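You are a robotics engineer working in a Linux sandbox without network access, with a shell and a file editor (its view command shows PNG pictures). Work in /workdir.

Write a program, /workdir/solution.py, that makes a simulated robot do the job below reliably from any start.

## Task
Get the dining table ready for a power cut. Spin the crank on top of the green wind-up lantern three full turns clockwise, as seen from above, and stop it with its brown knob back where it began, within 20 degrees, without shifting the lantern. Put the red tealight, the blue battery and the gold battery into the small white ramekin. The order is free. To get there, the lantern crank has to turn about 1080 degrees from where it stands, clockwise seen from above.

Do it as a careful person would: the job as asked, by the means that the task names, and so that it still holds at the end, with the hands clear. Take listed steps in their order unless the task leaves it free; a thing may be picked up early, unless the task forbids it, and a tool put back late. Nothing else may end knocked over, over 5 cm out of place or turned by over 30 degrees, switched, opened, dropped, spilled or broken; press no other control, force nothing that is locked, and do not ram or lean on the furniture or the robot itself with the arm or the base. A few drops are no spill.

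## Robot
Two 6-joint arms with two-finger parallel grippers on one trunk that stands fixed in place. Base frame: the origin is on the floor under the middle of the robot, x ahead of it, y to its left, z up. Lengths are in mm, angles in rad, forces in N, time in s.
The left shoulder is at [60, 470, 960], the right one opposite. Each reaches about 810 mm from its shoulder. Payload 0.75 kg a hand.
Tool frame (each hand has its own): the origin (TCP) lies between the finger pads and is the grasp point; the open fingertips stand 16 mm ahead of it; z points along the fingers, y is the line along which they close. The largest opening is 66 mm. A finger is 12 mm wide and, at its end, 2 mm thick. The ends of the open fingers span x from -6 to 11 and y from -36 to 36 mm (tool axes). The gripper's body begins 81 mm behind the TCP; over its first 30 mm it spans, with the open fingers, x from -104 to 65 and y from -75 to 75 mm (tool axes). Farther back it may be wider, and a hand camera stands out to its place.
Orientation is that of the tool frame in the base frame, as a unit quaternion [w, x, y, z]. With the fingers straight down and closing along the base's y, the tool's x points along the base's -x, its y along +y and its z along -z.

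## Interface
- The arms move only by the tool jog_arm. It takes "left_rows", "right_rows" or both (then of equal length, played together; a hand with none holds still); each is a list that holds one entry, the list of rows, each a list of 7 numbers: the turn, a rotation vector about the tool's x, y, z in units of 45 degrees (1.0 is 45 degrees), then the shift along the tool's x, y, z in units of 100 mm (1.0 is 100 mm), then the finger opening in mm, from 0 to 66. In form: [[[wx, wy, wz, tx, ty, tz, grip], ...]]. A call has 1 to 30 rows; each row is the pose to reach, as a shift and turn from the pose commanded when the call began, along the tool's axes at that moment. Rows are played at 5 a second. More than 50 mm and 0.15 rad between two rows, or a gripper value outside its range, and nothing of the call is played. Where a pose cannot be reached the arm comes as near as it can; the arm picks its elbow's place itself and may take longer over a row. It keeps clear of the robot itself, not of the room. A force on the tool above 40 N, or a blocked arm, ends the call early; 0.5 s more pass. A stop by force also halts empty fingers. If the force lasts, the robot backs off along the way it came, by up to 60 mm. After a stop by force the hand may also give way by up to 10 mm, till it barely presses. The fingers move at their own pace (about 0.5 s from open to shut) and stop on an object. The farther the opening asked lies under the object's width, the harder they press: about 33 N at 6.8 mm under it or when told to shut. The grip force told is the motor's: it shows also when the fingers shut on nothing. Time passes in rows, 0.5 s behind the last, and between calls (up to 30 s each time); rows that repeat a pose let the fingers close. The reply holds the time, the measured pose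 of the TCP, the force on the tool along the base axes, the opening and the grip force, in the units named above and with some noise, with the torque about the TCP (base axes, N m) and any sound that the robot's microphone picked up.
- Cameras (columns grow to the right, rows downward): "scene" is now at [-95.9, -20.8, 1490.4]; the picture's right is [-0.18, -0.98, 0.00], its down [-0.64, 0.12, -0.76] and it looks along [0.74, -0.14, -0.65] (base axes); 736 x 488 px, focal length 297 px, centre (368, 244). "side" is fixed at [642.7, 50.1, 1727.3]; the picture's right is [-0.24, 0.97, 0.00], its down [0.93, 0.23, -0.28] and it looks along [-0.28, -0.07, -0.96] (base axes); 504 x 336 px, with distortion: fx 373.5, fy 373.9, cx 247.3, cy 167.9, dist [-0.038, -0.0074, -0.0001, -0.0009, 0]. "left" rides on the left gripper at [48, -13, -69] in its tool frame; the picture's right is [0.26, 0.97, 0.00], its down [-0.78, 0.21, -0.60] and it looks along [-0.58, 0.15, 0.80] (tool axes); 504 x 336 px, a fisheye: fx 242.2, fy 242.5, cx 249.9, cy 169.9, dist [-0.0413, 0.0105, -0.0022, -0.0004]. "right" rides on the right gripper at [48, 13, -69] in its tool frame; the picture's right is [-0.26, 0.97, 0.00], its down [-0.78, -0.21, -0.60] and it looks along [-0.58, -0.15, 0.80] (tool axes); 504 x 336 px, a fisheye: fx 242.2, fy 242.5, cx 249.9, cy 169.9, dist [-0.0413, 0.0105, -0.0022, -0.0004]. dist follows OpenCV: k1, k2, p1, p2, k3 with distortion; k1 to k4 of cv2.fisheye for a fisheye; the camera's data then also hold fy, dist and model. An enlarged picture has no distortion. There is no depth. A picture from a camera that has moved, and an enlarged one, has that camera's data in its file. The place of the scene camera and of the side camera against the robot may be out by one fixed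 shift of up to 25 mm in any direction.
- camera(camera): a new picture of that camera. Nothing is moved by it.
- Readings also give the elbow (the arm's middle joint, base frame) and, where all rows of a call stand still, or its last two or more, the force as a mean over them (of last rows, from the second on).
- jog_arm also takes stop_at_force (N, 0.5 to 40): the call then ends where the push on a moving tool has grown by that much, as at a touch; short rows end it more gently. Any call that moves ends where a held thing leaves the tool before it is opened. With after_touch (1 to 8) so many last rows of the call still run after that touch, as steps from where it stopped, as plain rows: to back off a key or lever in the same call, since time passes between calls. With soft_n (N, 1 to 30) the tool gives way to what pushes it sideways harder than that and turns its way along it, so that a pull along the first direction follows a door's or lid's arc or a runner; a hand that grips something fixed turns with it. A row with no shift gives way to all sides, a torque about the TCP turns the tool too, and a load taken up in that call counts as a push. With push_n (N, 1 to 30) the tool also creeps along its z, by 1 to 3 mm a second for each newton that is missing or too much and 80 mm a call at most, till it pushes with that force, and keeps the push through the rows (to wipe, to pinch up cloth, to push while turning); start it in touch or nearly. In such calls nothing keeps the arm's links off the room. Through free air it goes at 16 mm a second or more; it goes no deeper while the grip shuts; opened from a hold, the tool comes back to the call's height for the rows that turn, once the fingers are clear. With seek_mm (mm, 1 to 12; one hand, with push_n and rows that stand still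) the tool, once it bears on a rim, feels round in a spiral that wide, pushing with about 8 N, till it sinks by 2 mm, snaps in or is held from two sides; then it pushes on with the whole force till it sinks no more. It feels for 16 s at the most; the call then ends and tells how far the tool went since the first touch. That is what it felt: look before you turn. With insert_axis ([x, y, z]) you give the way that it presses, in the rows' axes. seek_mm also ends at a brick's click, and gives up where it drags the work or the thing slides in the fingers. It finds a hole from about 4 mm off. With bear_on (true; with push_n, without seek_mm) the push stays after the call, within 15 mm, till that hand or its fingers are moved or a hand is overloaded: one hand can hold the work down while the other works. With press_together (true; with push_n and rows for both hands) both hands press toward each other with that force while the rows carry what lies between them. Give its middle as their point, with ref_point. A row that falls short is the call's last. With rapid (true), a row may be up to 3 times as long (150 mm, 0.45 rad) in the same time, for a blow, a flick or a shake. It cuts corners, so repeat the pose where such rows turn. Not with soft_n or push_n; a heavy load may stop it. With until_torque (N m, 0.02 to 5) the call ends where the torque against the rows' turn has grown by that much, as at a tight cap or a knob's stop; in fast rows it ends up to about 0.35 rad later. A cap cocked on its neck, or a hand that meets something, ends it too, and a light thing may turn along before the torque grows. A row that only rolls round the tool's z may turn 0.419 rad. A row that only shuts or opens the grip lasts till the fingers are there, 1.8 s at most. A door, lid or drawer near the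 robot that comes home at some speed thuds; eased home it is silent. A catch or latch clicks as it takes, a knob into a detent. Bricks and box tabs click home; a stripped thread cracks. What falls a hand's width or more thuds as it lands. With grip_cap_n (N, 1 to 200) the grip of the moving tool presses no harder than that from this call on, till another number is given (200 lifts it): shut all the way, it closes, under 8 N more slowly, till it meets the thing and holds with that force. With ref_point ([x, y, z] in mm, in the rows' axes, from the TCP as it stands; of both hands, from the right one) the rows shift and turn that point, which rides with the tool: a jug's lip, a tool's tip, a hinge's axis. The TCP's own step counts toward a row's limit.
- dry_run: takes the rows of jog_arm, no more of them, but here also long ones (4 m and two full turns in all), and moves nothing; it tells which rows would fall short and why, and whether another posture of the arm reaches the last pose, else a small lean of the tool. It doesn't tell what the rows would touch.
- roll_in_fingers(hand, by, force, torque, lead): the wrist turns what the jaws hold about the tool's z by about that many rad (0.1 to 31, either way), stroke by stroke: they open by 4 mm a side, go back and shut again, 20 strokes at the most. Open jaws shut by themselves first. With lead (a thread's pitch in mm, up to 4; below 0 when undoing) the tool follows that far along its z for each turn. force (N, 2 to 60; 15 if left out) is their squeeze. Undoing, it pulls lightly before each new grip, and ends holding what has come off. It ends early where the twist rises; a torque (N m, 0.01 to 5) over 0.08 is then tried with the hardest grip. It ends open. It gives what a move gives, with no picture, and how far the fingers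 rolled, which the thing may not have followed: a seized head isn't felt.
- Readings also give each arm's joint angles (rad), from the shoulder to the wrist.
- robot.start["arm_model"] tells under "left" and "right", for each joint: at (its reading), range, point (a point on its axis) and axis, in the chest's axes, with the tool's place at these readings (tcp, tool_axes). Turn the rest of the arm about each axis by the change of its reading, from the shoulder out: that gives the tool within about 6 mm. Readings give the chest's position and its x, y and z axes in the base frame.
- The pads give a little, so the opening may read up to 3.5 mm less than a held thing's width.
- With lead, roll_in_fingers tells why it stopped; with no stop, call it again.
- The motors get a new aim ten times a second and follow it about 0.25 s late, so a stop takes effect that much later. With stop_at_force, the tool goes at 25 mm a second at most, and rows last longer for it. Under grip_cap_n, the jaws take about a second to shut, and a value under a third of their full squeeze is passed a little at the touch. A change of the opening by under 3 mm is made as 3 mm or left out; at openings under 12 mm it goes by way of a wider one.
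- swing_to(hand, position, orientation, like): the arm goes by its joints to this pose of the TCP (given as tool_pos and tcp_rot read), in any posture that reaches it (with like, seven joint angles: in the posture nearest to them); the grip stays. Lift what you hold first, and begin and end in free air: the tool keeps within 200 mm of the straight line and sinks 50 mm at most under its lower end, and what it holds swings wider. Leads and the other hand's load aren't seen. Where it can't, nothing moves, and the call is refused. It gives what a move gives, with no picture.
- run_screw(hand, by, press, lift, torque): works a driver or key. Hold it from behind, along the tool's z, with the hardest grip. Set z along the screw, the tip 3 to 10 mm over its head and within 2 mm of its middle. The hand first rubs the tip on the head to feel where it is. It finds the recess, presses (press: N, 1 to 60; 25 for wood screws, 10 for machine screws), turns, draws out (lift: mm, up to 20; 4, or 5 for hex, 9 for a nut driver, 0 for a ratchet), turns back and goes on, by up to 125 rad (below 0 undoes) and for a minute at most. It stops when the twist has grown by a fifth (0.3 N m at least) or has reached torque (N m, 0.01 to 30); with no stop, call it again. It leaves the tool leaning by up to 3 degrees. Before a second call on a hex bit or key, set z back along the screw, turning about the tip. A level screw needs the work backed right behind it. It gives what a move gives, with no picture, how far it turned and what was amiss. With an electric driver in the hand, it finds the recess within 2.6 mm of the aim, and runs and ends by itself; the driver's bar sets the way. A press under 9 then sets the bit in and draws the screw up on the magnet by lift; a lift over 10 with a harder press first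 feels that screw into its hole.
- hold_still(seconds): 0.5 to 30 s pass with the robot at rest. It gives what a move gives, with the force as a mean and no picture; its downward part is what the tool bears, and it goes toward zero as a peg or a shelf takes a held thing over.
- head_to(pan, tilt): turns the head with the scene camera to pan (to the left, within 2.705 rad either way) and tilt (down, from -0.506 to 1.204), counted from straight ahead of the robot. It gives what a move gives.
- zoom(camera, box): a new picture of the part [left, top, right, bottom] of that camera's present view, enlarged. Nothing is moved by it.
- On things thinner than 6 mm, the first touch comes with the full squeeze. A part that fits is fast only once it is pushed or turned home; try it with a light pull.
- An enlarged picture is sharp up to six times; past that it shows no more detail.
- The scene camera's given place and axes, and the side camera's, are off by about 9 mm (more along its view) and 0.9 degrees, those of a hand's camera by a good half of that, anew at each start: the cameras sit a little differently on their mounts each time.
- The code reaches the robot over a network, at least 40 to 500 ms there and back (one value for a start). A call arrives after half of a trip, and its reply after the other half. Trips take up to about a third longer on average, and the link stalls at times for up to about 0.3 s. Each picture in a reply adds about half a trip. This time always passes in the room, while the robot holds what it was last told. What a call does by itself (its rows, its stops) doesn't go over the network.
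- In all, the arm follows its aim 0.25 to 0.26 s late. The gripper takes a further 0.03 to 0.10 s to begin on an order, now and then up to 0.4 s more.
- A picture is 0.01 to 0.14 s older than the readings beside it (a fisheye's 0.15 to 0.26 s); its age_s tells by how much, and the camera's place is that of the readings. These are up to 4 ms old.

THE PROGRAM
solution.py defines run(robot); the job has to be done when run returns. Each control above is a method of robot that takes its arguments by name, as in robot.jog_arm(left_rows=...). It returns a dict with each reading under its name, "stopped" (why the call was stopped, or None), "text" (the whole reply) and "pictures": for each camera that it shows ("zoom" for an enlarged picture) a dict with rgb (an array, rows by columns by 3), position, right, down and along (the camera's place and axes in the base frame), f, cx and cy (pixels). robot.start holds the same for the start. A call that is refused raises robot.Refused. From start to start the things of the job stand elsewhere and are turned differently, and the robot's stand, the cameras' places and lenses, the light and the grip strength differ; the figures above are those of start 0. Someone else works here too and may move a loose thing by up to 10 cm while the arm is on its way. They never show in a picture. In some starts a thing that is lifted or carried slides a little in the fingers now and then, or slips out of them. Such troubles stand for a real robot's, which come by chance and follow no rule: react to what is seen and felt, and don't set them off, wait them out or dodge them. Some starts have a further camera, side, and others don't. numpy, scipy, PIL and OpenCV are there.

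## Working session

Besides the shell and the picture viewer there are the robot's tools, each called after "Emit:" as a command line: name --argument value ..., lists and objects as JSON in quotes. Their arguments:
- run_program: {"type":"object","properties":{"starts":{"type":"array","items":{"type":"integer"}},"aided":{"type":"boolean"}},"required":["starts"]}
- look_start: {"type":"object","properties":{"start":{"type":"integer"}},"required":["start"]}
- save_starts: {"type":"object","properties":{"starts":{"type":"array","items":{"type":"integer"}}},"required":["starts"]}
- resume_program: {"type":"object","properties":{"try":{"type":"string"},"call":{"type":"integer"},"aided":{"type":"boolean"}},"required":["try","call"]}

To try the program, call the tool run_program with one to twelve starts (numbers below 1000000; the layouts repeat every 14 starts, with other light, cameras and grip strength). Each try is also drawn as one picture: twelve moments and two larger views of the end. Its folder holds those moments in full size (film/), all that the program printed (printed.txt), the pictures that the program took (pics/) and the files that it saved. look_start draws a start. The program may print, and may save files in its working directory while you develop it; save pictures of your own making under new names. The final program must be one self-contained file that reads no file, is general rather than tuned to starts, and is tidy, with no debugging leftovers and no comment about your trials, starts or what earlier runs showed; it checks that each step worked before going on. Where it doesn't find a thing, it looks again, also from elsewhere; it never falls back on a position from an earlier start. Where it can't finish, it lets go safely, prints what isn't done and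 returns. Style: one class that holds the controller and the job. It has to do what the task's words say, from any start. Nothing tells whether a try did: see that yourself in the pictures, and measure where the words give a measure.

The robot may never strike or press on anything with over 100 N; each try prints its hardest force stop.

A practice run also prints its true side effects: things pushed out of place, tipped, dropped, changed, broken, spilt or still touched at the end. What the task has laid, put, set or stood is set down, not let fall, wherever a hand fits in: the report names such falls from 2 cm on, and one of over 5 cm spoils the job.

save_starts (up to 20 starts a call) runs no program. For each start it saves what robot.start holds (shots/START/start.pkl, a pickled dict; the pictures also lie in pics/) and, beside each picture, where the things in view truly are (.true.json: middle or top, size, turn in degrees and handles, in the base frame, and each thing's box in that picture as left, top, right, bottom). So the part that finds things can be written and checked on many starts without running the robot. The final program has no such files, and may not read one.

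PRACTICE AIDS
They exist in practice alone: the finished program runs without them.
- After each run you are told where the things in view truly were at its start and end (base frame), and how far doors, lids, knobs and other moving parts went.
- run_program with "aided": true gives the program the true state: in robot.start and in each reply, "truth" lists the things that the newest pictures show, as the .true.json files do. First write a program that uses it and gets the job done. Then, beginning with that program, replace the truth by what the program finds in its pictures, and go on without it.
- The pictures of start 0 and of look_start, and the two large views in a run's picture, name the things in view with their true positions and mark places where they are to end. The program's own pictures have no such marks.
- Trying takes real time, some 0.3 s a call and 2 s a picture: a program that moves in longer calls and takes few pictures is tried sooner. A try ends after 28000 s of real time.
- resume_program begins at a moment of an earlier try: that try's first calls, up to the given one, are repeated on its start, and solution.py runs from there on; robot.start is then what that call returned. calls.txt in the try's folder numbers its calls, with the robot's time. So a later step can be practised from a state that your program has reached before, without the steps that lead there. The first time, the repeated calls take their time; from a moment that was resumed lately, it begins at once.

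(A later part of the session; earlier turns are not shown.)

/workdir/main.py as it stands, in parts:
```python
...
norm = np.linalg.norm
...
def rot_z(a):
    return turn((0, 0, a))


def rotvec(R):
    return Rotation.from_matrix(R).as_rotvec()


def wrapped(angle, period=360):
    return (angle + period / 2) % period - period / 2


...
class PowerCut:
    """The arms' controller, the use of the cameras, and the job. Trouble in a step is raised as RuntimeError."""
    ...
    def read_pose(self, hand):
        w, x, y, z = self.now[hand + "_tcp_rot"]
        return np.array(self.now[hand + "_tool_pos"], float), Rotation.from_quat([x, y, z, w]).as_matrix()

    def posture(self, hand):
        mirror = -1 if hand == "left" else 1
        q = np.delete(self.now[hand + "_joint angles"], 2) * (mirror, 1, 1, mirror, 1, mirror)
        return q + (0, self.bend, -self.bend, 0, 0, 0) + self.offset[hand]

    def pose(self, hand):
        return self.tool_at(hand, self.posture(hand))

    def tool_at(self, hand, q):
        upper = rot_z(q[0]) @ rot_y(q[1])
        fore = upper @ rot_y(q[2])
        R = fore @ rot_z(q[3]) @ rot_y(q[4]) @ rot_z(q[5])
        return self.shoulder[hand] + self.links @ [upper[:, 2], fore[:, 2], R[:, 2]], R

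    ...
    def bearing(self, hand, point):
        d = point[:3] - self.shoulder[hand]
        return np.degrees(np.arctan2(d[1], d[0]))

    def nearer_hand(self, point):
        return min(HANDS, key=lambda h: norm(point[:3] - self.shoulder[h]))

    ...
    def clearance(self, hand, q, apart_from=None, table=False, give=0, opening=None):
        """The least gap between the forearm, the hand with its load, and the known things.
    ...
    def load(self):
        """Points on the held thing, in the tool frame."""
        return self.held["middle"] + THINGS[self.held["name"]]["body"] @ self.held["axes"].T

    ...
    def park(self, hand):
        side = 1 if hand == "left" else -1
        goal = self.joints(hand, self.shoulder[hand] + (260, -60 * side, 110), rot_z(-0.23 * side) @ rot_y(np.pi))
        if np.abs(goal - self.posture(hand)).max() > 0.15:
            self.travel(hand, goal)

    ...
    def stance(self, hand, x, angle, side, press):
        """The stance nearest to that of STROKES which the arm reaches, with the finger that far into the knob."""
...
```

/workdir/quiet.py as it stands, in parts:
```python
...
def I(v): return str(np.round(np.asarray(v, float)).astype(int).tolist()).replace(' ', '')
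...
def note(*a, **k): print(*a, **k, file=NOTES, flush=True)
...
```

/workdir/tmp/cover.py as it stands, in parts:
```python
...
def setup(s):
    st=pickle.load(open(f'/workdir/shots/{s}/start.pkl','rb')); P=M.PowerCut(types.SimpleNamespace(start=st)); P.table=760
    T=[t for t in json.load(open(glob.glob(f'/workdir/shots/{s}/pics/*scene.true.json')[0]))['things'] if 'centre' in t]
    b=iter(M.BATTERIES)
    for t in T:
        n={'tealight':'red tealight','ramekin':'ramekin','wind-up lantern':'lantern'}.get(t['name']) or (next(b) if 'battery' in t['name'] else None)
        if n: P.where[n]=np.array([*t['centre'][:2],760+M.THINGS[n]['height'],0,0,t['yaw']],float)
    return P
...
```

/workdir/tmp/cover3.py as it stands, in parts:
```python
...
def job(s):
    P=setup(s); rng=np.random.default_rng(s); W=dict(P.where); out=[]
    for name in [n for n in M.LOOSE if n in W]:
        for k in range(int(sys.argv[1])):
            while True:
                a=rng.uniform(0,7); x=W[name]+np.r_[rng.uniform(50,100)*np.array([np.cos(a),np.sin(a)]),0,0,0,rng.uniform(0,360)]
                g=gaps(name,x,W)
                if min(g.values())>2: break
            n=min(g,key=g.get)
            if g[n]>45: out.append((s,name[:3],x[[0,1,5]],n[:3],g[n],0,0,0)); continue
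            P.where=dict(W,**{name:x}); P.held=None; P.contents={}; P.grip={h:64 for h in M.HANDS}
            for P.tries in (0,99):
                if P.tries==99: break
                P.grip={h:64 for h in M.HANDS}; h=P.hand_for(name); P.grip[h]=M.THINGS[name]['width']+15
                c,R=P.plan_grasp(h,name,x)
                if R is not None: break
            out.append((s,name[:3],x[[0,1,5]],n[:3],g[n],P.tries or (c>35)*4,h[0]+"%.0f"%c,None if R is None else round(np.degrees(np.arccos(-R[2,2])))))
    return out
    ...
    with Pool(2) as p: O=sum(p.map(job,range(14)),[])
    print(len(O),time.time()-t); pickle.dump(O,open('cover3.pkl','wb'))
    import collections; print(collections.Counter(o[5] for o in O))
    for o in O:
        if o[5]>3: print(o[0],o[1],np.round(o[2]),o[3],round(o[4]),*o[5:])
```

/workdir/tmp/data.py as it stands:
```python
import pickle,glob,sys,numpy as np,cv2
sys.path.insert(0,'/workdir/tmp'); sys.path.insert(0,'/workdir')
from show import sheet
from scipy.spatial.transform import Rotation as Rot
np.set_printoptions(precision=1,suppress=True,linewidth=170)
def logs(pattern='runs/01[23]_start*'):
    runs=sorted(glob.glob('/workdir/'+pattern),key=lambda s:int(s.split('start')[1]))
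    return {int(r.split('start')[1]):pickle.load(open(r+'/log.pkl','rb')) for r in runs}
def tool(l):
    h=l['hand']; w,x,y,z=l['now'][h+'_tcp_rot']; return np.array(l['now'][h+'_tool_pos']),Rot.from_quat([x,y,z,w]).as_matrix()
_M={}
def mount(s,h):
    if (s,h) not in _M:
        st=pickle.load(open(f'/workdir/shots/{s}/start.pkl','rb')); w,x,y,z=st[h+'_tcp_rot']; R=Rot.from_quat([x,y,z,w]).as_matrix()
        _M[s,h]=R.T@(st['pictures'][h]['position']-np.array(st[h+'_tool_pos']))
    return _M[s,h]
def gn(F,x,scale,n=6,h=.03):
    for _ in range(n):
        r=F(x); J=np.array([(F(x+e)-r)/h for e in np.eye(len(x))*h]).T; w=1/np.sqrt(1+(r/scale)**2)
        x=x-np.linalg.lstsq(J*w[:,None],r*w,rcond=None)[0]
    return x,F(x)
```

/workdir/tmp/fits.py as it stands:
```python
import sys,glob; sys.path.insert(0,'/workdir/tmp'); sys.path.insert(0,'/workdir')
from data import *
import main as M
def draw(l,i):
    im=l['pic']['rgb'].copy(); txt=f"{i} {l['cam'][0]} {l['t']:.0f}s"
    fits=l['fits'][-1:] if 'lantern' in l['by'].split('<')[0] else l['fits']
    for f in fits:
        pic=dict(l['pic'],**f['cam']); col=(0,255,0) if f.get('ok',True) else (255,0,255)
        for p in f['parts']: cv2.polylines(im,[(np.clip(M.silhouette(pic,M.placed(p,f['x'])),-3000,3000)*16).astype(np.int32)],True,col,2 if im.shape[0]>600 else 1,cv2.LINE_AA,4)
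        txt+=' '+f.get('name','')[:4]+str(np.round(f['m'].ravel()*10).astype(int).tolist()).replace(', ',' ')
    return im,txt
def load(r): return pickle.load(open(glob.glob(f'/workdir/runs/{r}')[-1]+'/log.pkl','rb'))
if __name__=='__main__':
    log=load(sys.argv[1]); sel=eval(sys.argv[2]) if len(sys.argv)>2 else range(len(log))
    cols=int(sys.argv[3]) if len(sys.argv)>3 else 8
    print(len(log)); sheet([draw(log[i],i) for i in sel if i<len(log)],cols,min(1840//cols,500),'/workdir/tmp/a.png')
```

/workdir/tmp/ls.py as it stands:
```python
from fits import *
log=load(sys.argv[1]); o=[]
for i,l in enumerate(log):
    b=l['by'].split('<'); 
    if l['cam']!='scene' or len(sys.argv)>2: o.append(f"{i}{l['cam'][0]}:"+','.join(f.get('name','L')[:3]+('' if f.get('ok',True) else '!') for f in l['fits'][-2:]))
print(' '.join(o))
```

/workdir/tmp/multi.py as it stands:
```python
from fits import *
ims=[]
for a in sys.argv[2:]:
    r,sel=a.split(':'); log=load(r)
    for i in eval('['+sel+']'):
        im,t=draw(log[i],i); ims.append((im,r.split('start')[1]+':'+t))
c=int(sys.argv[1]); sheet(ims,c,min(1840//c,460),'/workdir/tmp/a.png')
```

```bash
cd /workdir/tmp; cat > t42.py <<'E'
from cover import *
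import os
np.set_printoptions(precision=2,suppress=True,linewidth=200)
rows=[]
for s in sorted(map(int,os.listdir('/workdir/shots'))):
    st=pickle.load(open(f'/workdir/shots/{s}/start.pkl','rb')); P=M.PowerCut(types.SimpleNamespace(start=st)); W=setup(s%14).where
    for h in M.HANDS:
        q=P.posture(h); p,R=P.pose(h); p0,R0=P.read_pose(h); paths=[]
        P.where={}; P.table=None; P.follow=lambda hand,path: paths.append(path); P.park(h)
        P.where=W; P.table=760; path=[q]+(paths[0] if paths else [])
        gap=min(P.clearance(h,k,table=True) for k in path); low=min(P.tool_at(h,k)[0][2] for k in path)
        rows.append((s,h[0],np.linalg.norm(p-p0),np.degrees(np.linalg.norm(M.rotvec(R.T@R0))),*p,*q,gap,low,P.bend))
A=np.array([r[2:] for r in rows]); print(len(A)); print('err ang x y z q0..q5 gap low bend'); print(A.min(0)); print(np.median(A,0)); print(A.max(0))
for k in list(np.argsort(A[:,-3])[:4])+list(np.argsort(A[:,6])[:4])+list(np.argsort(-np.abs(A[:,5]))[:3]): print(rows[k][:2],A[k])
E
python t42.py
```

```text
122
err ang x y z q0..q5 gap low bend
[   0.03    0.02  253.05 -737.05 1050.37   -1.07   -0.07    0.51   -0.      1.58   -1.07  203.65 1050.37    0.2 ]
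[   0.46    0.12  285.15   11.27 1062.     -0.68    0.41    1.07    0.      1.67   -0.68  252.68 1062.      0.2 ]
[   1.13    0.26  422.74  315.12 1126.45    1.08    0.73    1.48    0.      1.91    1.08  294.2  1070.3     0.2 ]
(700202, 'r') [   0.43    0.18  325.63 -139.36 1061.81    0.89    0.43    1.06    0.      1.66    0.89  203.65 1061.81    0.2 ]
(8, 'r') [   0.42    0.12  323.36 -144.75 1061.19    0.89    0.41    1.09    0.      1.65    0.89  206.74 1061.19    0.2 ]
(701616, 'r') [   0.65    0.14  314.   -164.22 1061.55    0.88    0.33    1.19    0.      1.62    0.88  216.95 1061.55    0.2 ]
(811111, 'l') [   0.2     0.15  321.26  148.77 1061.7    -0.89    0.39    1.12    0.      1.65   -0.89  217.41 1061.7     0.2 ]
(52108, 'r') [   0.25    0.17  253.05 -656.9  1112.81   -0.77   -0.07    1.48   -0.      1.76   -0.77  294.   1070.      0.2 ]
(700606, 'l') [   0.25    0.17  338.63  246.04 1096.71   -0.68    0.2     1.24    0.      1.71   -0.68  293.9  1069.9     0.2 ]
(700808, 'r') [   0.28    0.06  307.29 -737.05 1050.37   -0.82    0.23    1.36    0.      1.58   -0.82  273.48 1050.37    0.2 ]
(18, 'l') [   0.63    0.09  344.59  238.14 1097.17   -0.68    0.24    1.2     0.      1.72   -0.68  294.   1070.      0.2 ]
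(9, 'r') [   0.56    0.13  287.25  -40.44 1085.05    1.08    0.73    0.51    0.      1.91    1.08  263.07 1070.1     0.2 ]
(701717, 'r') [   0.37    0.06  286.48  -46.1  1060.42    1.08    0.67    0.7     0.      1.78    1.08  246.53 1060.42    0.2 ]
(4, 'r') [   0.4     0.06  283.82  -59.03 1060.75    1.07    0.61    0.8     0.      1.75    1.07  263.81 1060.75    0.2 ]
```

```bash
cd /workdir/tmp; cat ../runs/044_start63207/notes.txt | cut -c1-120; python ls.py 044_start63207 all | cut -c150-520
```

```text
table [760,758,761] [3,-4] [0,-1] [-2,0]
gold l n2 [-49,-12] td4 F[16,-16,-11] w13 rel [1,-11,12] [-24,-14] in [-2,-11,0,194]
blue r n2 [0,0] td-2 F[-3,-3,10] w13 rel [-3,7,5] [5,-7] in [-1,-16,0,548] [-2,3,0,196]
red  l n2 [-10,0] td1 F[-12,9,7] w36 rel [0,-7,23] [-15,-7] in [-1,-16,0,548] [0,6,0,557] [-2,-5,22,59]
0 97 290 458 650 818 1011 1073 (1080)
d 24l:gol 25l:gol! 26s: 27s:L 28s:blu 29s:gol 30s:red 31l:gol!,gol 32l:gol! 33s: 34s:L 35s:blu 36s:gol 37s:red 38l:gol!,gol 39l:gol! 40s: 41s:L 42s:blu 43s:gol 44s:red 45l:gol!,gol 46l:gol! 47l:L 48l:gol 49l:L 50l:gol 51s: 52s:L 53s:blu 54s:red 55r:blu 56r:blu 57r:L 58r:blu 59r:L 60r:gol 61r:blu 62s: 63s:L 64s:red 65l:red 66l:red 67l:L 68l:red 69l:L 70l:gol! 71l:blu 72
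```

```bash
cd /workdir/tmp; python multi.py 4 044_start63207:29,31,32,38,39,45,46,48
```

```text
(no output)
```

View /workdir/tmp/a.png

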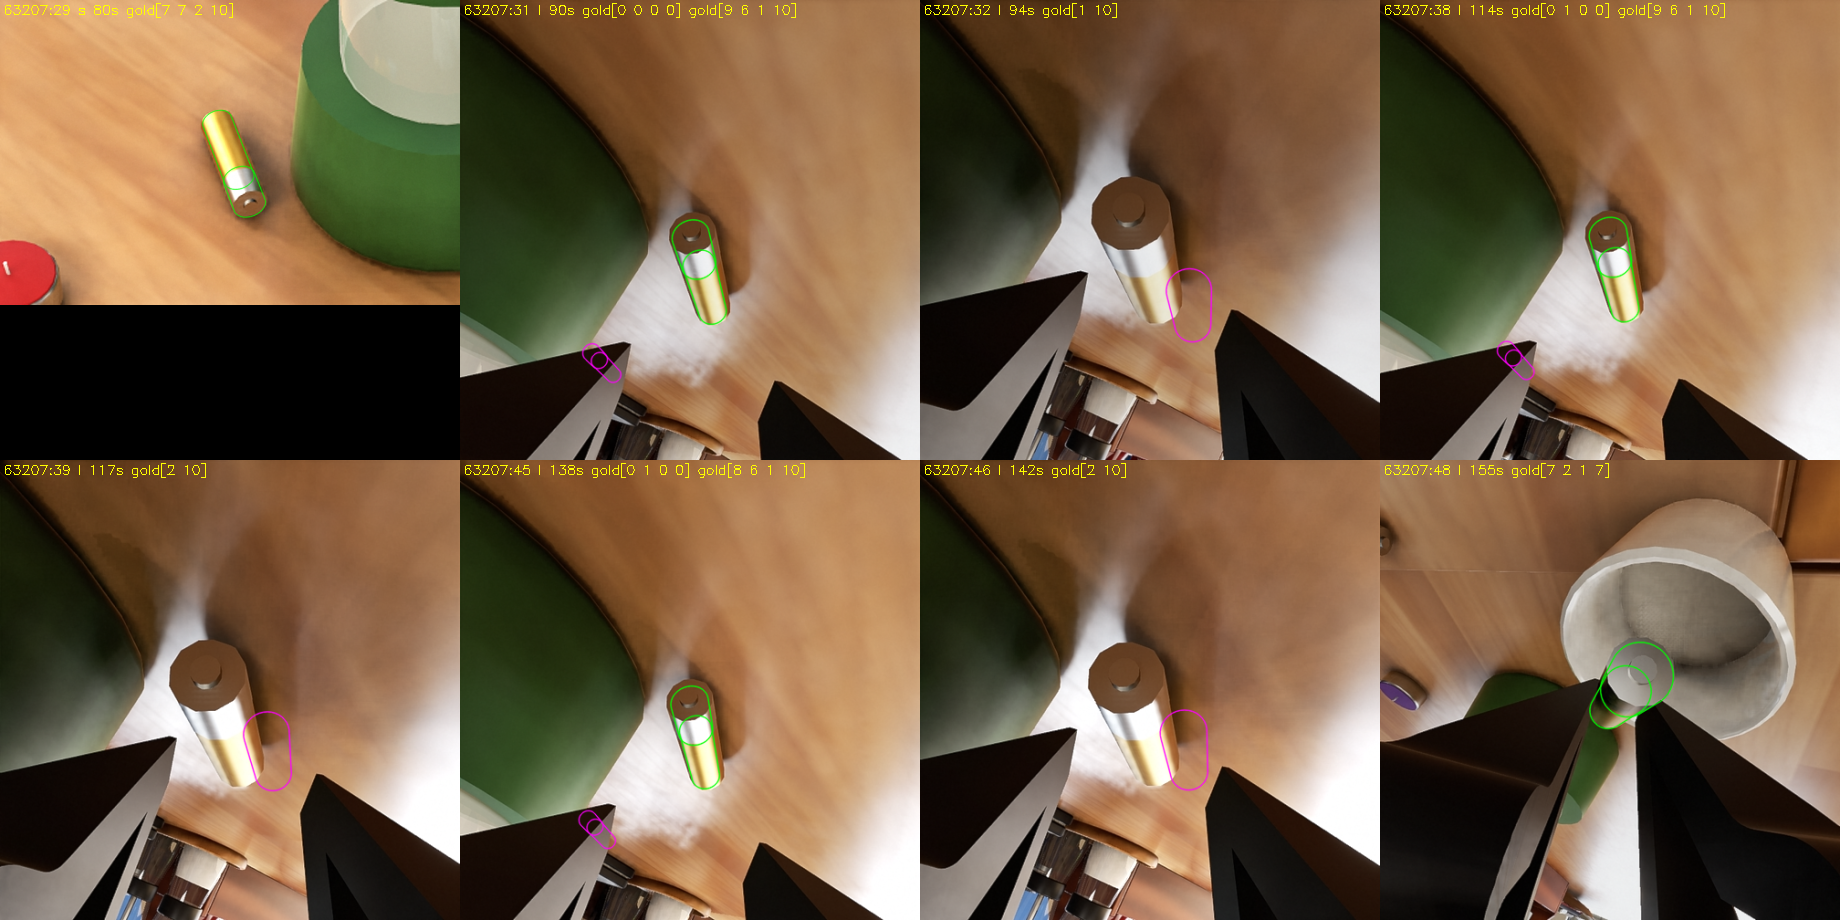

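```bash
cd /workdir; cat main.py quiet.py > solution.py; cd tmp; sed 's/0,0,0,rng.uniform(0,360)\]/0,0,0,0]/; s/min(g.values())>2/min(g.values())>8/; s/cover3.pkl/cover6.pkl/; s/if o\[5\]>3/if o[5]>9/' cover3.py > cover6.py; (nohup python cover6.py 60 > cover6.txt 2>&1 &) ; echo started
```

```text
started
```

Emit:
run_program --starts '[52108,700202,700808,701717,700606,811111,64216,65225,66234,67243,68252,69261]'

```text
start 52108: the program ran to its end; ended at 361 s after 208 calls; force stops 0; side effects: none; picture: runs/048_start52108/film.png
truly, at the start (base frame, mm): lantern crank middle [586.0, -107.0, 944.0], turned to 0.0 degrees (shut 0.0, open 360.0); tealight middle [647.0, 199.0, 767.0], turned 102.0 degrees; ramekin top [438.0, -85.0, 764.0], turned -135.0 degrees; rechargeable battery middle [531.0, -230.0, 767.0], turned 134.0 degrees; rechargeable battery middle [555.0, 153.0, 767.0], turned 115.0 degrees; ramekin middle [438.0, -85.0, 783.0], turned -135.0 degrees; wind-up lantern middle [608.0, -85.0, 835.0], turned -135.0 degrees
truly, at the end (base frame, mm): lantern crank middle [586.0, -107.0, 944.0], turned to 1080.5 degrees (shut 0.0, open 360.0); tealight middle [435.0, -89.0, 785.0], turned 62.0 degrees; ramekin top [438.0, -85.0, 764.0], turned -135.0 degrees; rechargeable battery middle [442.0, -80.0, 771.0], turned 129.0 degrees; rechargeable battery middle [427.0, -96.0, 771.0], turned 132.0 degrees
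truly, parts that move: lantern crank turns from 0 (shut) to 360 (open) degrees: 0 at the start, 0 to 1080.5 on the way, 1080.5 at the end; lunch bag flap turns from 0 (shut) to 140 (open) degrees: -0 at the start, -0 to -0 on the way, -0 at the end; salt mill top turns from 0 (shut) to 360 (open) degrees: 0 at the start, 0 to 0 on the way, 0 at the end; wallet flap turns from 0 (shut) to 175 (open) degrees: -0 at the start, -0 to -0 on the way, -0 at the end
Done.

start 700202: the program ran to its end; ended at 401 s after 209 calls; force stops 0; side effects: none; picture: runs/048_start700202/film.png
truly, at the start (base frame, mm): lantern crank middle [551.0, -71.0, 944.0], turned to 0.0 degrees (shut 0.0, open 360.0); tealight middle [597.0, 109.0, 767.0], turned 118.0 degrees; ramekin top [403.0, -49.0, 764.0], turned -135.0 degrees; rechargeable battery middle [552.0, -160.0, 767.0], turned 153.0 degrees; rechargeable battery middle [535.0, 190.0, 767.0], turned -132.0 degrees; ramekin middle [403.0, -49.0, 783.0], turned -135.0 degrees; wind-up lantern middle [573.0, -49.0, 835.0], turned -135.0 degrees; tealight middle [665.0, -170.0, 767.0], turned -135.0 degrees
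truly, at the end (base frame, mm): lantern crank middle [553.0, -74.0, 944.0], turned to 1073.1 degrees (shut 0.0, open 360.0); tealight middle [402.0, -46.0, 785.0], turned 87.0 degrees; ramekin top [403.0, -49.0, 764.0], turned -135.0 degrees; rechargeable battery middle [400.0, -38.0, 771.0], turned -158.0 degrees; rechargeable battery middle [408.0, -59.0, 771.0], turned -161.0 degrees
truly, parts that move: lantern crank turns from 0 (shut) to 360 (open) degrees: 0 at the start, 0 to 1073.1 on the way, 1073.1 at the end; wallet flap turns from 0 (shut) to 175 (open) degrees: -0 at the start, -0 to -0 on the way, -0 at the end; salt mill top turns from 0 (shut) to 360 (open) degrees: 0 at the start, 0 to 0 on the way, 0 at the end
Done.

start 700808: the program ran to its end; ended at 379 s after 230 calls; force stops 0; side effects: none; picture: runs/048_start700808/film.png
truly, at the start (base frame, mm): lantern crank middle [586.0, -107.0, 944.0], turned to 0.0 degrees (shut 0.0, open 360.0); tealight middle [609.0, 131.0, 767.0], turned 51.0 degrees; ramekin top [438.0, -85.0, 764.0], turned -135.0 degrees; rechargeable battery middle [552.0, -204.0, 767.0], turned 35.0 degrees; rechargeable battery middle [457.0, 27.0, 767.0], turned 115.0 degrees; ramekin middle [438.0, -85.0, 783.0], turned -135.0 degrees; wind-up lantern middle [608.0, -85.0, 835.0], turned -135.0 degrees
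truly, at the end (base frame, mm): lantern crank middle [587.0, -109.0, 944.0], turned to 1077.1 degrees (shut 0.0, open 360.0); tealight middle [441.0, -87.0, 785.0], turned 32.0 degrees; ramekin top [438.0, -85.0, 764.0], turned -135.0 degrees; rechargeable battery middle [430.0, -86.0, 771.0], turned 90.0 degrees; rechargeable battery middle [453.0, -88.0, 771.0], turned 78.0 degrees
truly, parts that move: lantern crank turns from 0 (shut) to 360 (open) degrees: 0 at the start, 0 to 1077.1 on the way, 1077.1 at the end; salt mill top turns from 0 (shut) to 360 (open) degrees: 0 at the start, 0 to 0 on the way, 0 at the end; wallet flap turns from 0 (shut) to 175 (open) degrees: -0 at the start, -0 to -0 on the way, -0 at the end
Trouble: the gold battery isn't where it was
Done.

start 701717: the program ran to its end; ended at 385 s after 218 calls; force stops 0; side effects: none; picture: runs/048_start701717/film.png
truly, at the start (base frame, mm): lantern crank middle [586.0, 35.0, 944.0], turned to 0.0 degrees (shut 0.0, open 360.0); tealight middle [595.0, 235.0, 767.0], turned 70.0 degrees; ramekin top [438.0, 57.0, 764.0], turned -135.0 degrees; rechargeable battery middle [514.0, -66.0, 767.0], turned 175.0 degrees; rechargeable battery middle [487.0, 168.0, 767.0], turned -156.0 degrees; ramekin middle [438.0, 57.0, 783.0], turned -135.0 degrees; wind-up lantern middle [608.0, 57.0, 835.0], turned -135.0 degrees
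truly, at the end (base frame, mm): lantern crank middle [584.0, 37.0, 944.0], turned to 1086.2 degrees (shut 0.0, open 360.0); tealight middle [440.0, 60.0, 785.0], turned 30.0 degrees; ramekin top [437.0, 56.0, 764.0], turned -134.0 degrees; rechargeable battery middle [437.0, 71.0, 771.0], turned -177.0 degrees; rechargeable battery middle [442.0, 47.0, 771.0], turned 180.0 degrees
truly, parts that move: lantern crank turns from 0 (shut) to 360 (open) degrees: 0 at the start, 0 to 1086.2 on the way, 1086.2 at the end; salt mill top turns from 0 (shut) to 360 (open) degrees: 0 at the start, 0 to 0 on the way, 0 at the end; wallet flap turns from 0 (shut) to 175 (open) degrees: -0 at the start, -0 to -0 on the way, -0 at the end
Trouble: the gold battery isn't where it was
Done.

start 700606: the program ran to its end; ended at 368 s after 214 calls; force stops 0; side effects: none; picture: runs/048_start700606/film.png
truly, at the start (base frame, mm): lantern crank middle [622.0, -1.0, 944.0], turned to 0.0 degrees (shut 0.0, open 360.0); tealight middle [552.0, 134.0, 767.0], turned 58.0 degrees; ramekin top [474.0, 21.0, 764.0], turned -135.0 degrees; rechargeable battery middle [538.0, -98.0, 767.0], turned -96.0 degrees; rechargeable battery middle [595.0, 263.0, 767.0], turned 80.0 degrees; ramekin middle [474.0, 21.0, 783.0], turned -135.0 degrees; wind-up lantern middle [643.0, 21.0, 835.0], turned -135.0 degrees
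truly, at the end (base frame, mm): lantern crank middle [615.0, -9.0, 944.0], turned to 1065.6 degrees (shut 0.0, open 360.0); tealight middle [476.0, 17.0, 785.0], turned -12.0 degrees; ramekin top [474.0, 19.0, 764.0], turned -135.0 degrees; rechargeable battery middle [466.0, 29.0, 771.0], turned -150.0 degrees; rechargeable battery middle [480.0, 4.0, 771.0], turned 30.0 degrees
truly, parts that move: lantern crank turns from 0 (shut) to 360 (open) degrees: 0 at the start, 0 to 1065.6 on the way, 1065.6 at the end; salt mill top turns from 0 (shut) to 360 (open) degrees: 0 at the start, 0 to 0 on the way, 0 at the end; wallet flap turns from 0 (shut) to 175 (open) degrees: -0 at the start, -0 to -0 on the way, -0 at the end
Done.

start 811111: the program ran to its end; ended at 323 s after 200 calls; force stops 0; side effects: none; picture: runs/048_start811111/film.png
truly, at the start (base frame, mm): lantern crank middle [551.0, -1.0, 944.0], turned to 0.0 degrees (shut 0.0, open 360.0); tealight middle [581.0, 153.0, 767.0], turned -126.0 degrees; ramekin top [403.0, 21.0, 764.0], turned -135.0 degrees; rechargeable battery middle [465.0, -129.0, 767.0], turned 102.0 degrees; rechargeable battery middle [444.0, 84.0, 767.0], turned -29.0 degrees; ramekin middle [403.0, 21.0, 783.0], turned -135.0 degrees; wind-up lantern middle [573.0, 21.0, 835.0], turned -135.0 degrees
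truly, at the end (base frame, mm): lantern crank middle [552.0, -2.0, 944.0], turned to 1076.5 degrees (shut 0.0, open 360.0); tealight middle [398.0, 26.0, 785.0], turned -153.0 degrees; ramekin top [401.0, 22.0, 764.0], turned -134.0 degrees; rechargeable battery middle [412.0, 24.0, 771.0], turned 109.0 degrees; rechargeable battery middle [391.0, 20.0, 771.0], turned -74.0 degrees
truly, parts that move: lantern crank turns from 0 (shut) to 360 (open) degrees: 0 at the start, 0 to 1076.5 on the way, 1076.5 at the end; salt mill top turns from 0 (shut) to 360 (open) degrees: 0 at the start, 0 to 0 on the way, 0 at the end; wallet flap turns from 0 (shut) to 175 (open) degrees: -0 at the start, -0 to -0 on the way, -0 at the end
Done.

start 64216: the program ran to its end; ended at 416 s after 221 calls; force stops 0; side effects: none; picture: runs/048_start64216/film.png
truly, at the start (base frame, mm): lantern crank middle [586.0, -107.0, 944.0], turned to 0.0 degrees (shut 0.0, open 360.0); tealight middle [549.0, 120.0, 767.0], turned 123.0 degrees; ramekin top [438.0, -85.0, 764.0], turned -135.0 degrees; rechargeable battery middle [619.0, -195.0, 767.0], turned 44.0 degrees; rechargeable battery middle [515.0, -11.0, 767.0], turned -44.0 degrees; ramekin middle [438.0, -85.0, 783.0], turned -135.0 degrees; wind-up lantern middle [608.0, -85.0, 835.0], turned -135.0 degrees
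truly, at the end (base frame, mm): lantern crank middle [587.0, -109.0, 944.0], turned to 1074.5 degrees (shut 0.0, open 360.0); tealight middle [440.0, -91.0, 785.0], turned 113.0 degrees; ramekin top [439.0, -85.0, 764.0], turned -135.0 degrees; rechargeable battery middle [450.0, -88.0, 771.0], turned 92.0 degrees; rechargeable battery middle [434.0, -85.0, 771.0], turned -86.0 degrees
truly, parts that move: lantern crank turns from 0 (shut) to 360 (open) degrees: 0 at the start, 0 to 1074.5 on the way, 1074.5 at the end; lunch bag flap turns from 0 (shut) to 140 (open) degrees: -0 at the start, -0 to -0 on the way, -0 at the end; wallet flap turns from 0 (shut) to 175 (open) degrees: -0 at the start, -0 to -0 on the way, -0 at the end; salt mill top turns from 0 (shut) to 360 (open) degrees: 0 at the start, 0 to 0 on the way, 0 at the end
Trouble: the blue battery isn't where it was
Done.

start 65225: the program ran to its end; ended at 326 s after 201 calls; force stops 0; side effects: none; picture: runs/048_start65225/film.png
truly, at the start (base frame, mm): lantern crank middle [586.0, -36.0, 944.0], turned to 0.0 degrees (shut 0.0, open 360.0); tealight middle [679.0, 204.0, 767.0], turned -90.0 degrees; ramekin top [438.0, -14.0, 764.0], turned -135.0 degrees; rechargeable battery middle [574.0, -218.0, 767.0], turned -80.0 degrees; rechargeable battery middle [453.0, 95.0, 767.0], turned -69.0 degrees; ramekin middle [438.0, -14.0, 783.0], turned -135.0 degrees; wind-up lantern middle [608.0, -14.0, 835.0], turned -135.0 degrees
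truly, at the end (base frame, mm): lantern crank middle [588.0, -40.0, 944.0], turned to 1073.0 degrees (shut 0.0, open 360.0); tealight middle [436.0, -20.0, 785.0], turned -134.0 degrees; ramekin top [436.0, -14.0, 764.0], turned -136.0 degrees; rechargeable battery middle [426.0, -15.0, 771.0], turned -111.0 degrees; rechargeable battery middle [452.0, -18.0, 771.0], turned -101.0 degrees
truly, parts that move: lantern crank turns from 0 (shut) to 360 (open) degrees: 0 at the start, 0 to 1073 on the way, 1073 at the end; salt mill top turns from 0 (shut) to 360 (open) degrees: 0 at the start, 0 to 0 on the way, 0 at the end; wallet flap turns from 0 (shut) to 175 (open) degrees: -0 at the start, -0 to -0 on the way, -0 at the end
Done.

start 66234: the program ran to its end; ended at 413 s after 226 calls; force stops 0; side effects: none; picture: runs/048_start66234/film.png
truly, at the start (base frame, mm): lantern crank middle [586.0, -107.0, 944.0], turned to 0.0 degrees (shut 0.0, open 360.0); tealight middle [647.0, 199.0, 767.0], turned 102.0 degrees; ramekin top [438.0, -85.0, 764.0], turned -135.0 degrees; rechargeable battery middle [531.0, -230.0, 767.0], turned 134.0 degrees; rechargeable battery middle [555.0, 153.0, 767.0], turned 115.0 degrees; ramekin middle [438.0, -85.0, 783.0], turned -135.0 degrees; wind-up lantern middle [608.0, -85.0, 835.0], turned -135.0 degrees
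truly, at the end (base frame, mm): lantern crank middle [588.0, -110.0, 944.0], turned to 1073.0 degrees (shut 0.0, open 360.0); tealight middle [437.0, -92.0, 785.0], turned 82.0 degrees; ramekin top [438.0, -84.0, 764.0], turned -135.0 degrees; rechargeable battery middle [428.0, -89.0, 771.0], turned 90.0 degrees; rechargeable battery middle [448.0, -86.0, 771.0], turned 91.0 degrees
truly, parts that move: lantern crank turns from 0 (shut) to 360 (open) degrees: 0 at the start, 0 to 1073 on the way, 1073 at the end; lunch bag flap turns from 0 (shut) to 140 (open) degrees: -0 at the start, -0 to -0 on the way, -0 at the end; salt mill top turns from 0 (shut) to 360 (open) degrees: 0 at the start, 0 to 0 on the way, 0 at the end; wallet flap turns from 0 (shut) to 175 (open) degrees: -0 at the start, -0 to -0 on the way, -0 at the end
Trouble: the gold battery isn't where it was
Done.

start 67243: the program ran to its end; ended at 317 s after 205 calls; force stops 0; side effects: none; picture: runs/048_start67243/film.png
truly, at the start (base frame, mm): lantern crank middle [586.0, -36.0, 944.0], turned to 0.0 degrees (shut 0.0, open 360.0); tealight middle [648.0, 118.0, 767.0], turned 156.0 degrees; ramekin top [438.0, -14.0, 764.0], turned -135.0 degrees; rechargeable battery middle [534.0, -118.0, 767.0], turned -74.0 degrees; rechargeable battery middle [424.0, 67.0, 767.0], turned 54.0 degrees; ramekin middle [438.0, -14.0, 783.0], turned -135.0 degrees; wind-up lantern middle [608.0, -14.0, 835.0], turned -135.0 degrees
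truly, at the end (base frame, mm): lantern crank middle [586.0, -36.0, 944.0], turned to 1079.3 degrees (shut 0.0, open 360.0); tealight middle [439.0, -10.0, 785.0], turned 126.0 degrees; ramekin top [438.0, -14.0, 764.0], turned -135.0 degrees; rechargeable battery middle [427.0, -10.0, 771.0], turned -108.0 degrees; rechargeable battery middle [447.0, -16.0, 771.0], turned 72.0 degrees
truly, parts that move: lantern crank turns from 0 (shut) to 360 (open) degrees: 0 at the start, 0 to 1079.3 on the way, 1079.3 at the end; salt mill top turns from 0 (shut) to 360 (open) degrees: 0 at the start, 0 to 0 on the way, 0 at the end; wallet flap turns from 0 (shut) to 175 (open) degrees: -0 at the start, -0 to -0 on the way, -0 at the end
Done.

start 68252: the program ran to its end; ended at 449 s after 258 calls; force stops 0; side effects: none; picture: runs/048_start68252/film.png
truly, at the start (base frame, mm): lantern crank middle [586.0, -36.0, 944.0], turned to 0.0 degrees (shut 0.0, open 360.0); tealight middle [650.0, 275.0, 767.0], turned 149.0 degrees; ramekin top [438.0, -14.0, 764.0], turned -135.0 degrees; rechargeable battery middle [617.0, -240.0, 767.0], turned 154.0 degrees; rechargeable battery middle [545.0, 81.0, 767.0], turned -158.0 degrees; ramekin middle [438.0, -14.0, 783.0], turned -135.0 degrees; wind-up lantern middle [608.0, -14.0, 835.0], turned -135.0 degrees
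truly, at the end (base frame, mm): lantern crank middle [586.0, -36.0, 944.0], turned to 1080.6 degrees (shut 0.0, open 360.0); tealight middle [438.0, -16.0, 785.0], turned 119.0 degrees; ramekin top [438.0, -14.0, 764.0], turned -135.0 degrees; rechargeable battery middle [442.0, 0.0, 771.0], turned 161.0 degrees; rechargeable battery middle [436.0, -23.0, 771.0], turned 153.0 degrees
truly, parts that move: lantern crank turns from 0 (shut) to 360 (open) degrees: 0 at the start, 0 to 1080.6 on the way, 1080.6 at the end; salt mill top turns from 0 (shut) to 360 (open) degrees: 0 at the start, 0 to 0 on the way, 0 at the end; lunch bag flap turns from 0 (shut) to 140 (open) degrees: -0 at the start, -0 to -0 on the way, -0 at the end; wallet flap turns from 0 (shut) to 175 (open) degrees: -0 at the start, -0 to -0 on the way, -0 at the end
Trouble: the left hand finds no grasp on the gold battery
Trouble: the left arm stopped: stopped in row 4 (left hand): the held thing left the tool; the commanded pose is now the measured one
Done.

start 69261: the program ran to its end; ended at 413 s after 246 calls; force stops 0; side effects: none; picture: runs/048_start69261/film.png
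truly, at the start (base frame, mm): lantern crank middle [551.0, -71.0, 944.0], turned to 0.0 degrees (shut 0.0, open 360.0); tealight middle [533.0, 188.0, 767.0], turned -39.0 degrees; ramekin top [403.0, -49.0, 764.0], turned -135.0 degrees; rechargeable battery middle [482.0, -207.0, 767.0], turned 14.0 degrees; rechargeable battery middle [433.0, 61.0, 767.0], turned 142.0 degrees; ramekin middle [403.0, -49.0, 783.0], turned -135.0 degrees; wind-up lantern middle [573.0, -49.0, 835.0], turned -135.0 degrees
truly, at the end (base frame, mm): lantern crank middle [551.0, -72.0, 944.0], turned to 1078.3 degrees (shut 0.0, open 360.0); tealight middle [402.0, -48.0, 785.0], turned -78.0 degrees; ramekin top [403.0, -49.0, 764.0], turned -135.0 degrees; rechargeable battery middle [395.0, -44.0, 771.0], turned 68.0 degrees; rechargeable battery middle [413.0, -53.0, 771.0], turned 70.0 degrees
truly, parts that move: lantern crank turns from 0 (shut) to 360 (open) degrees: 0 at the start, 0 to 1078.3 on the way, 1078.3 at the end; lunch bag flap turns from 0 (shut) to 140 (open) degrees: -0 at the start, -0 to -0 on the way, -0 at the end; wallet flap turns from 0 (shut) to 175 (open) degrees: -0 at the start, -0 to -0 on the way, -0 at the end; salt mill top turns from 0 (shut) to 360 (open) degrees: 0 at the start, 0 to 0 on the way, 0 at the end
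Trouble: the left arm stopped: stopped in row 1 (left hand): the held thing left the tool; the commanded pose is now the measured one
Done.
```

```bash
cd /workdir/tmp; cat ../runs/048_start700606/notes.txt ../runs/048_start68252/notes.txt| cut -c1-120; cat > t43.py <<'E'
from fits import *
np.set_printoptions(precision=1,suppress=True,linewidth=200)
log=load(sys.argv[1])
for i,l in enumerate(log):
    if l['by'].startswith('see_lantern'): f=l['fits'][-1]; print(i,l['cam'],round(l['t']),f['x'],np.round(f['m'][:,0],2))
E
python t43.py 048_start700606; cat cover6.txt; python - <<'E'
import glob,re
for f in sorted(glob.glob('/workdir/runs/048_start700606/*.txt')): print(f)
print(''.join(open('/workdir/runs/048_start700606/calls.txt').readlines()[-3:])[:600])
E
```

```text
table [760,757,762] [-2,3] [-1,-1] [-3,3]
blue r n2 [-20,0] td0 F[11,6,7] w13 rel [-7,9,5] [-14,14] in [-10,8,0,-150]
gold l n2 [-5,4] td3 F[-23,9,3] w13 rel [7,-10,11] [0,15] in [-8,10,0,210] [7,-14,0,391]
red  l n2 [-15,0] td2 F[-23,17,10] w37 rel [3,-3,16] [-15,0] in [-9,10,0,569] [7,-14,0,391] [2,-1,17,-11]
0 176 363 535 718 901 1066 1068 (1076)
table [758,758,759] [1,1] [2,2] [2,-1]
gold l n2 [-19,-16] td4 F[-7,8,4] w0 rel [70,49,33] [-19,-16] in
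gold l n2 [-14,-16] td1 F[-4,4,7] w13 rel [-5,-10,6] [-10,-14] in [-3,-9,0,156]
blue r n2 [-10,4] td1 F[24,12,-7] w13 rel [4,10,11] [-10,8] in [-3,-11,0,512] [4,13,0,518]
red  l n2 [-15,0] td1 F[22,-8,8] w36 rel [1,0,24] [-15,0] in [-3,-11,0,512] [3,14,0,883] [-3,1,22,44]
-0 96 289 457 648 818 1008 1070 (1083)
0 scene 10 [ 654.3   22.   919.7   -0.    -0.7 -133.6] [0.9 1.  0.9]
56 scene 231 [ 653.8   22.7  906.3   -0.    -0.7 -133.9] [0.9 1.  0.8]
57 left 242 [ 645.2   24.5  898.9    0.8    0.5 -133.2] [0.9 0.9 0.9]
58 left 245 [ 648.2   26.4  906.2   -0.3    0.3 -132.6] [0.9 0.8 0.8]
59 left 252 [ 647.2   23.3  907.2    0.1   -0.2 -134.7] [1.  0.9 0.6]
60 left 270 [ 647.9   23.7  905.4    0.3    0.1 -311.1] [1.  0.6 0.9]
61 left 285 [ 646.9   20.7  905.4    0.4    0.2 -497.6] [0.7 0.9 0.9]
62 left 298 [ 646.4   22.2  905.6    0.2    0.1 -670.2] [1.  0.6 0.9]
63 left 312 [ 645.    18.6  905.8    0.2   -0.2 -852.5] [0.2 0.9 0.9]
64 left 326 [  643.8    20.    905.7     0.2     0.1 -1035.8] [1.  0.7 1. ]
65 left 340 [  639.9    16.2   905.6     0.3    -0.  -1200.7] [0.4 1.  1. ]
66 left 347 [  640.3    16.    905.8     0.2    -0.3 -1202.8] [0.2 0.9 1. ]
67 left 355 [  641.1    15.5   906.4     0.2    -0.  -1210.9] [0.3 0.7 0.9]
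/workdir/runs/048_start700606/calls.txt
/workdir/runs/048_start700606/notes.txt
/workdir/runs/048_start700606/printed.txt
212 367.3 s jog_arm
213 367.5 s zoom
214 367.9 s zoom
```

```bash
cd /workdir/tmp; cat cover6.txt; cat > t44.py <<'E'
from cover import *
np.set_printoptions(precision=0,suppress=True,linewidth=220)
P=setup(4)
for lan in ((643,21),(647,23),(608,-14),(573,21)):
    x=np.array([*lan,906,0,0,0.]); h=P.nearer_hand(x); b=P.bearing(h,x); print(lan,h,round(b),round(np.linalg.norm(x[:2]-P.shoulder[h][:2])))
    for side,phases in ((1,range(-84,99,14)),(-1,range(96,279,14))):
        rows=[]
        for ph in phases:
            ang=b+180-ph; s=P.stance(h,x,ang,side,4); course=M.wrapped(ang-90-b)
            ahead=s[2]; tip=np.degrees(np.arcsin(ahead/12)) if ahead>0 else -4.9
            normal=s[1]+side*(90-tip)
            rows.append((ph,course,s[1],ahead,M.wrapped(normal-course)*side))
        print(side,'phase/course/yaw/ahead/misalign'); print(np.array(rows).T[[0,2,3,4]])
E
python t44.py
```

```text
(643, 21) left -38 736
1 phase/course/yaw/ahead/misalign
[[-84. -70. -56. -42. -28. -14.   0.  14.  28.  42.  56.  70.  84.  98.]
 [ 32.  39.  42.  37.  23.   9.  -5. -19. -33. -36. -34. -31. -27. -23.]
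 [-33. -29. -24. -20. -18. -16. -14. -12. -10.  -8.  -4.  -4.  -4.  -5.]
 [-47. -26.  -9.  -0.  -0.  -0.  -0.  -0.  -0.  11.  27.  44.  62.  80.]]
-1 phase/course/yaw/ahead/misalign
[[ 96. 110. 124. 138. 152. 166. 180. 194. 208. 222. 236. 250. 264. 278.]
 [ 32.  27.  21.  14.   8.   1. -10. -15. -15. -15. -21. -35. -42. -42.]
 [  3.  -1.  -6.  -9. -11. -13. -11. -12. -16. -19. -16. -12.  -8.  -5.]
 [ 37.  48.  40.  32.  25.  18.  15.   6.  -8. -22. -30. -30. -37. -51.]]
(647, 23) left -37 738
1 phase/course/yaw/ahead/misalign
[[-84. -70. -56. -42. -28. -14.   0.  14.  28.  42.  56.  70.  84.  98.]
 [ 32.  38.  42.  37.  23.   9.  -5. -19. -33. -35. -33. -30. -26. -22.]
 [-33. -29. -24. -20. -18. -16. -14. -12. -10.  -8.  -4.  -4.  -4.  -5.]
 [-48. -27.  -9.  -0.  -0.  -0.  -0.  -0.  -0.  11.  27.  45.  63.  81.]]
-1 phase/course/yaw/ahead/misalign
[[ 96. 110. 124. 138. 152. 166. 180. 194. 208. 222. 236. 250. 264. 278.]
 [ 32.  26.  20.  13.   6.   1. -10. -15. -15. -15. -21. -35. -41. -42.]
 [  3.  -1.  -6.  -9. -11. -11.  -9. -11. -14. -18. -16. -12.  -8.  -5.]
 [ 38.  49.  41.  34.  27.  18.  15.   6.  -8. -22. -30. -30. -38. -51.]]
(608, -14) right 40 713
1 phase/course/yaw/ahead/misalign
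[[-84. -70. -56. -42. -28. -14.   0.  14.  28.  42.  56.  70.  84.  98.]
 [ 42.  42.  42.  37.  23.   9.  -5. -19. -33. -42. -41. -38. -35. -32.]
 [-33. -29. -24. -20. -18. -16. -14. -12. -10.  -8.  -4.  -4.  -4.  -5.]
 [-37. -23.  -9.  -0.  -0.  -0.  -0.  -0.  -0.   5.  20.  37.  54.  71.]]
-1 phase/course/yaw/ahead/misalign
[[ 96. 110. 124. 138. 152. 166. 180. 194. 208. 222. 236. 250. 264. 278.]
 [ 40.  36.  31.  26.  18.   4. -10. -15. -15. -15. -21. -35. -42. -42.]
 [  3.  -1.  -6.  -9. -11. -13. -15. -19. -22. -19. -16. -12.  -8.  -5.]
 [ 29.  39.  30.  20.  15.  15.  15.   6.  -8. -22. -30. -30. -37. -51.]]
(573, 21) left -41 682
1 phase/course/yaw/ahead/misalign
[[-84. -70. -56. -42. -28. -14.   0.  14.  28.  42.  56.  70.  84.  98.]
 [ 42.  42.  42.  37.  23.   9.  -5. -19. -33. -42. -42. -42. -42. -41.]
 [-33. -29. -24. -20. -18. -16. -14. -12. -10.  -8.  -4.  -4.  -4.  -5.]
 [-37. -23.  -9.  -0.  -0.  -0.  -0.  -0.  -0.   5.  19.  33.  47.  62.]]
-1 phase/course/yaw/ahead/misalign
[[ 96. 110. 124. 138. 152. 166. 180. 194. 208. 222. 236. 250. 264. 278.]
 [ 42.  42.  42.  32.  18.   4. -10. -15. -15. -15. -21. -35. -42. -42.]
 [  3.  -1.  -6.  -9. -11. -13. -15. -19. -22. -19. -16. -12.  -8.  -5.]
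 [ 27.  33.  19.  15.  15.  15.  15.   6.  -8. -22. -30. -30. -37. -51.]]
```

```bash
cd /workdir; cat tmp/cover6.txt; cat > windlog.py <<'E'

class Dev2(Dev):
    chunk = None
    def stroke(self, hand, x, side, rest, end):
        self.chunk = (side, self.bearing(hand, x), x); note('\nside', side, 'x', I(x[:3]))
        try: return super().stroke(hand, x, side, rest, end)
        finally: self.chunk = None
    def follow(self, hand, path):
        if not self.chunk: return super().follow(hand, path)
        for k in range(0, len(path), 4):
            super().follow(hand, path[k:k + 4]); q = path[k:k + 4][-1]; F = np.array(self.now[hand + '_contact_force'])
            T = {t['name']: t for t in self.robot.camera(camera='scene')['truth']['things']} if isinstance(self.now.get('truth'), dict) else {t['name']: t for t in self.robot.camera(camera='scene')['truth']}
            c = T.get('lantern crank'); B = rot_z(-np.radians(self.chunk[1])); d = B @ (self.pose(hand)[0] - self.tool_at(hand, q)[0])
            if c is None: note('?'); continue
            v = np.subtract(c['handles'][0], c['pivot']); ph = (self.chunk[1] + 180 - np.degrees(np.arctan2(*(np.subtract(c['centre'], c['pivot']))[1::-1]))) % 360
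            self.p0 = getattr(self, 'p0', np.array(c['pivot']))
            note('ph%3.0f' % ph, 'lan', I((B @ (c['pivot'] - self.p0))), T.get('wind-up lantern', {}).get('yaw'), 'miss', I(d), 'z%.0f' % self.pose(hand)[0][2], 'F', I(B @ F))
def run(robot):
    Dev2(robot).run()
E
cat main.py quiet.py windlog.py > solution.py
```

```text
2520 721.41343998909
Counter({0: 2480, np.int64(4): 27, 99: 13})
0 blu [ 548. -134.  134.] lan 8 99 linf None
1 blu [529. -26. -74.] lan 10 99 linf None
1 red [664.  58. 156.] lan 11 99 linf None
1 red [671.  51. 156.] lan 10 99 linf None
2 gol [ 623.   73. -158.] lan 9 99 linf None
2 gol [ 643.   78. -158.] lan 15 99 linf None
6 blu [ 639. -127.  153.] lan 14 99 linf None
6 blu [ 523. -112.  153.] lan 10 99 linf None
6 red [650.  24. 118.] lan 25 99 linf None
11 gol [ 638.   75. -161.] lan 12 99 linf None
11 gol [ 649.   72. -161.] lan 11 99 linf None
12 blu [ 698. -144.   44.] lan 36 99 linf None
12 blu [ 681. -122.   44.] lan 8 99 linf None
```

Emit:
run_program --starts '[700606]' --aided true

```text
start 700606: the program ran to its end; ended at 422 s after 352 calls; force stops 0; side effects: none; picture: runs/049_start700606/film.png
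truly, at the start (base frame, mm): lantern crank middle [622.0, -1.0, 944.0], turned to 0.0 degrees (shut 0.0, open 360.0); tealight middle [552.0, 134.0, 767.0], turned 58.0 degrees; ramekin top [474.0, 21.0, 764.0], turned -135.0 degrees; rechargeable battery middle [538.0, -98.0, 767.0], turned -96.0 degrees; rechargeable battery middle [595.0, 263.0, 767.0], turned 80.0 degrees; ramekin middle [474.0, 21.0, 783.0], turned -135.0 degrees; wind-up lantern middle [643.0, 21.0, 835.0], turned -135.0 degrees
truly, at the end (base frame, mm): lantern crank middle [620.0, 1.0, 944.0], turned to 1084.6 degrees (shut 0.0, open 360.0); tealight middle [478.0, 15.0, 785.0], turned -12.0 degrees; ramekin top [474.0, 21.0, 764.0], turned -135.0 degrees; rechargeable battery middle [468.0, 31.0, 771.0], turned -152.0 degrees; rechargeable battery middle [481.0, 6.0, 771.0], turned 29.0 degrees
truly, parts that move: lantern crank turns from 0 (shut) to 360 (open) degrees: 0 at the start, 0 to 1084.6 on the way, 1084.6 at the end; wallet flap turns from 0 (shut) to 175 (open) degrees: -0 at the start, -0 to -0 on the way, -0 at the end; salt mill top turns from 0 (shut) to 360 (open) degrees: 0 at the start, 0 to 0 on the way, 0 at the end
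Done.
```

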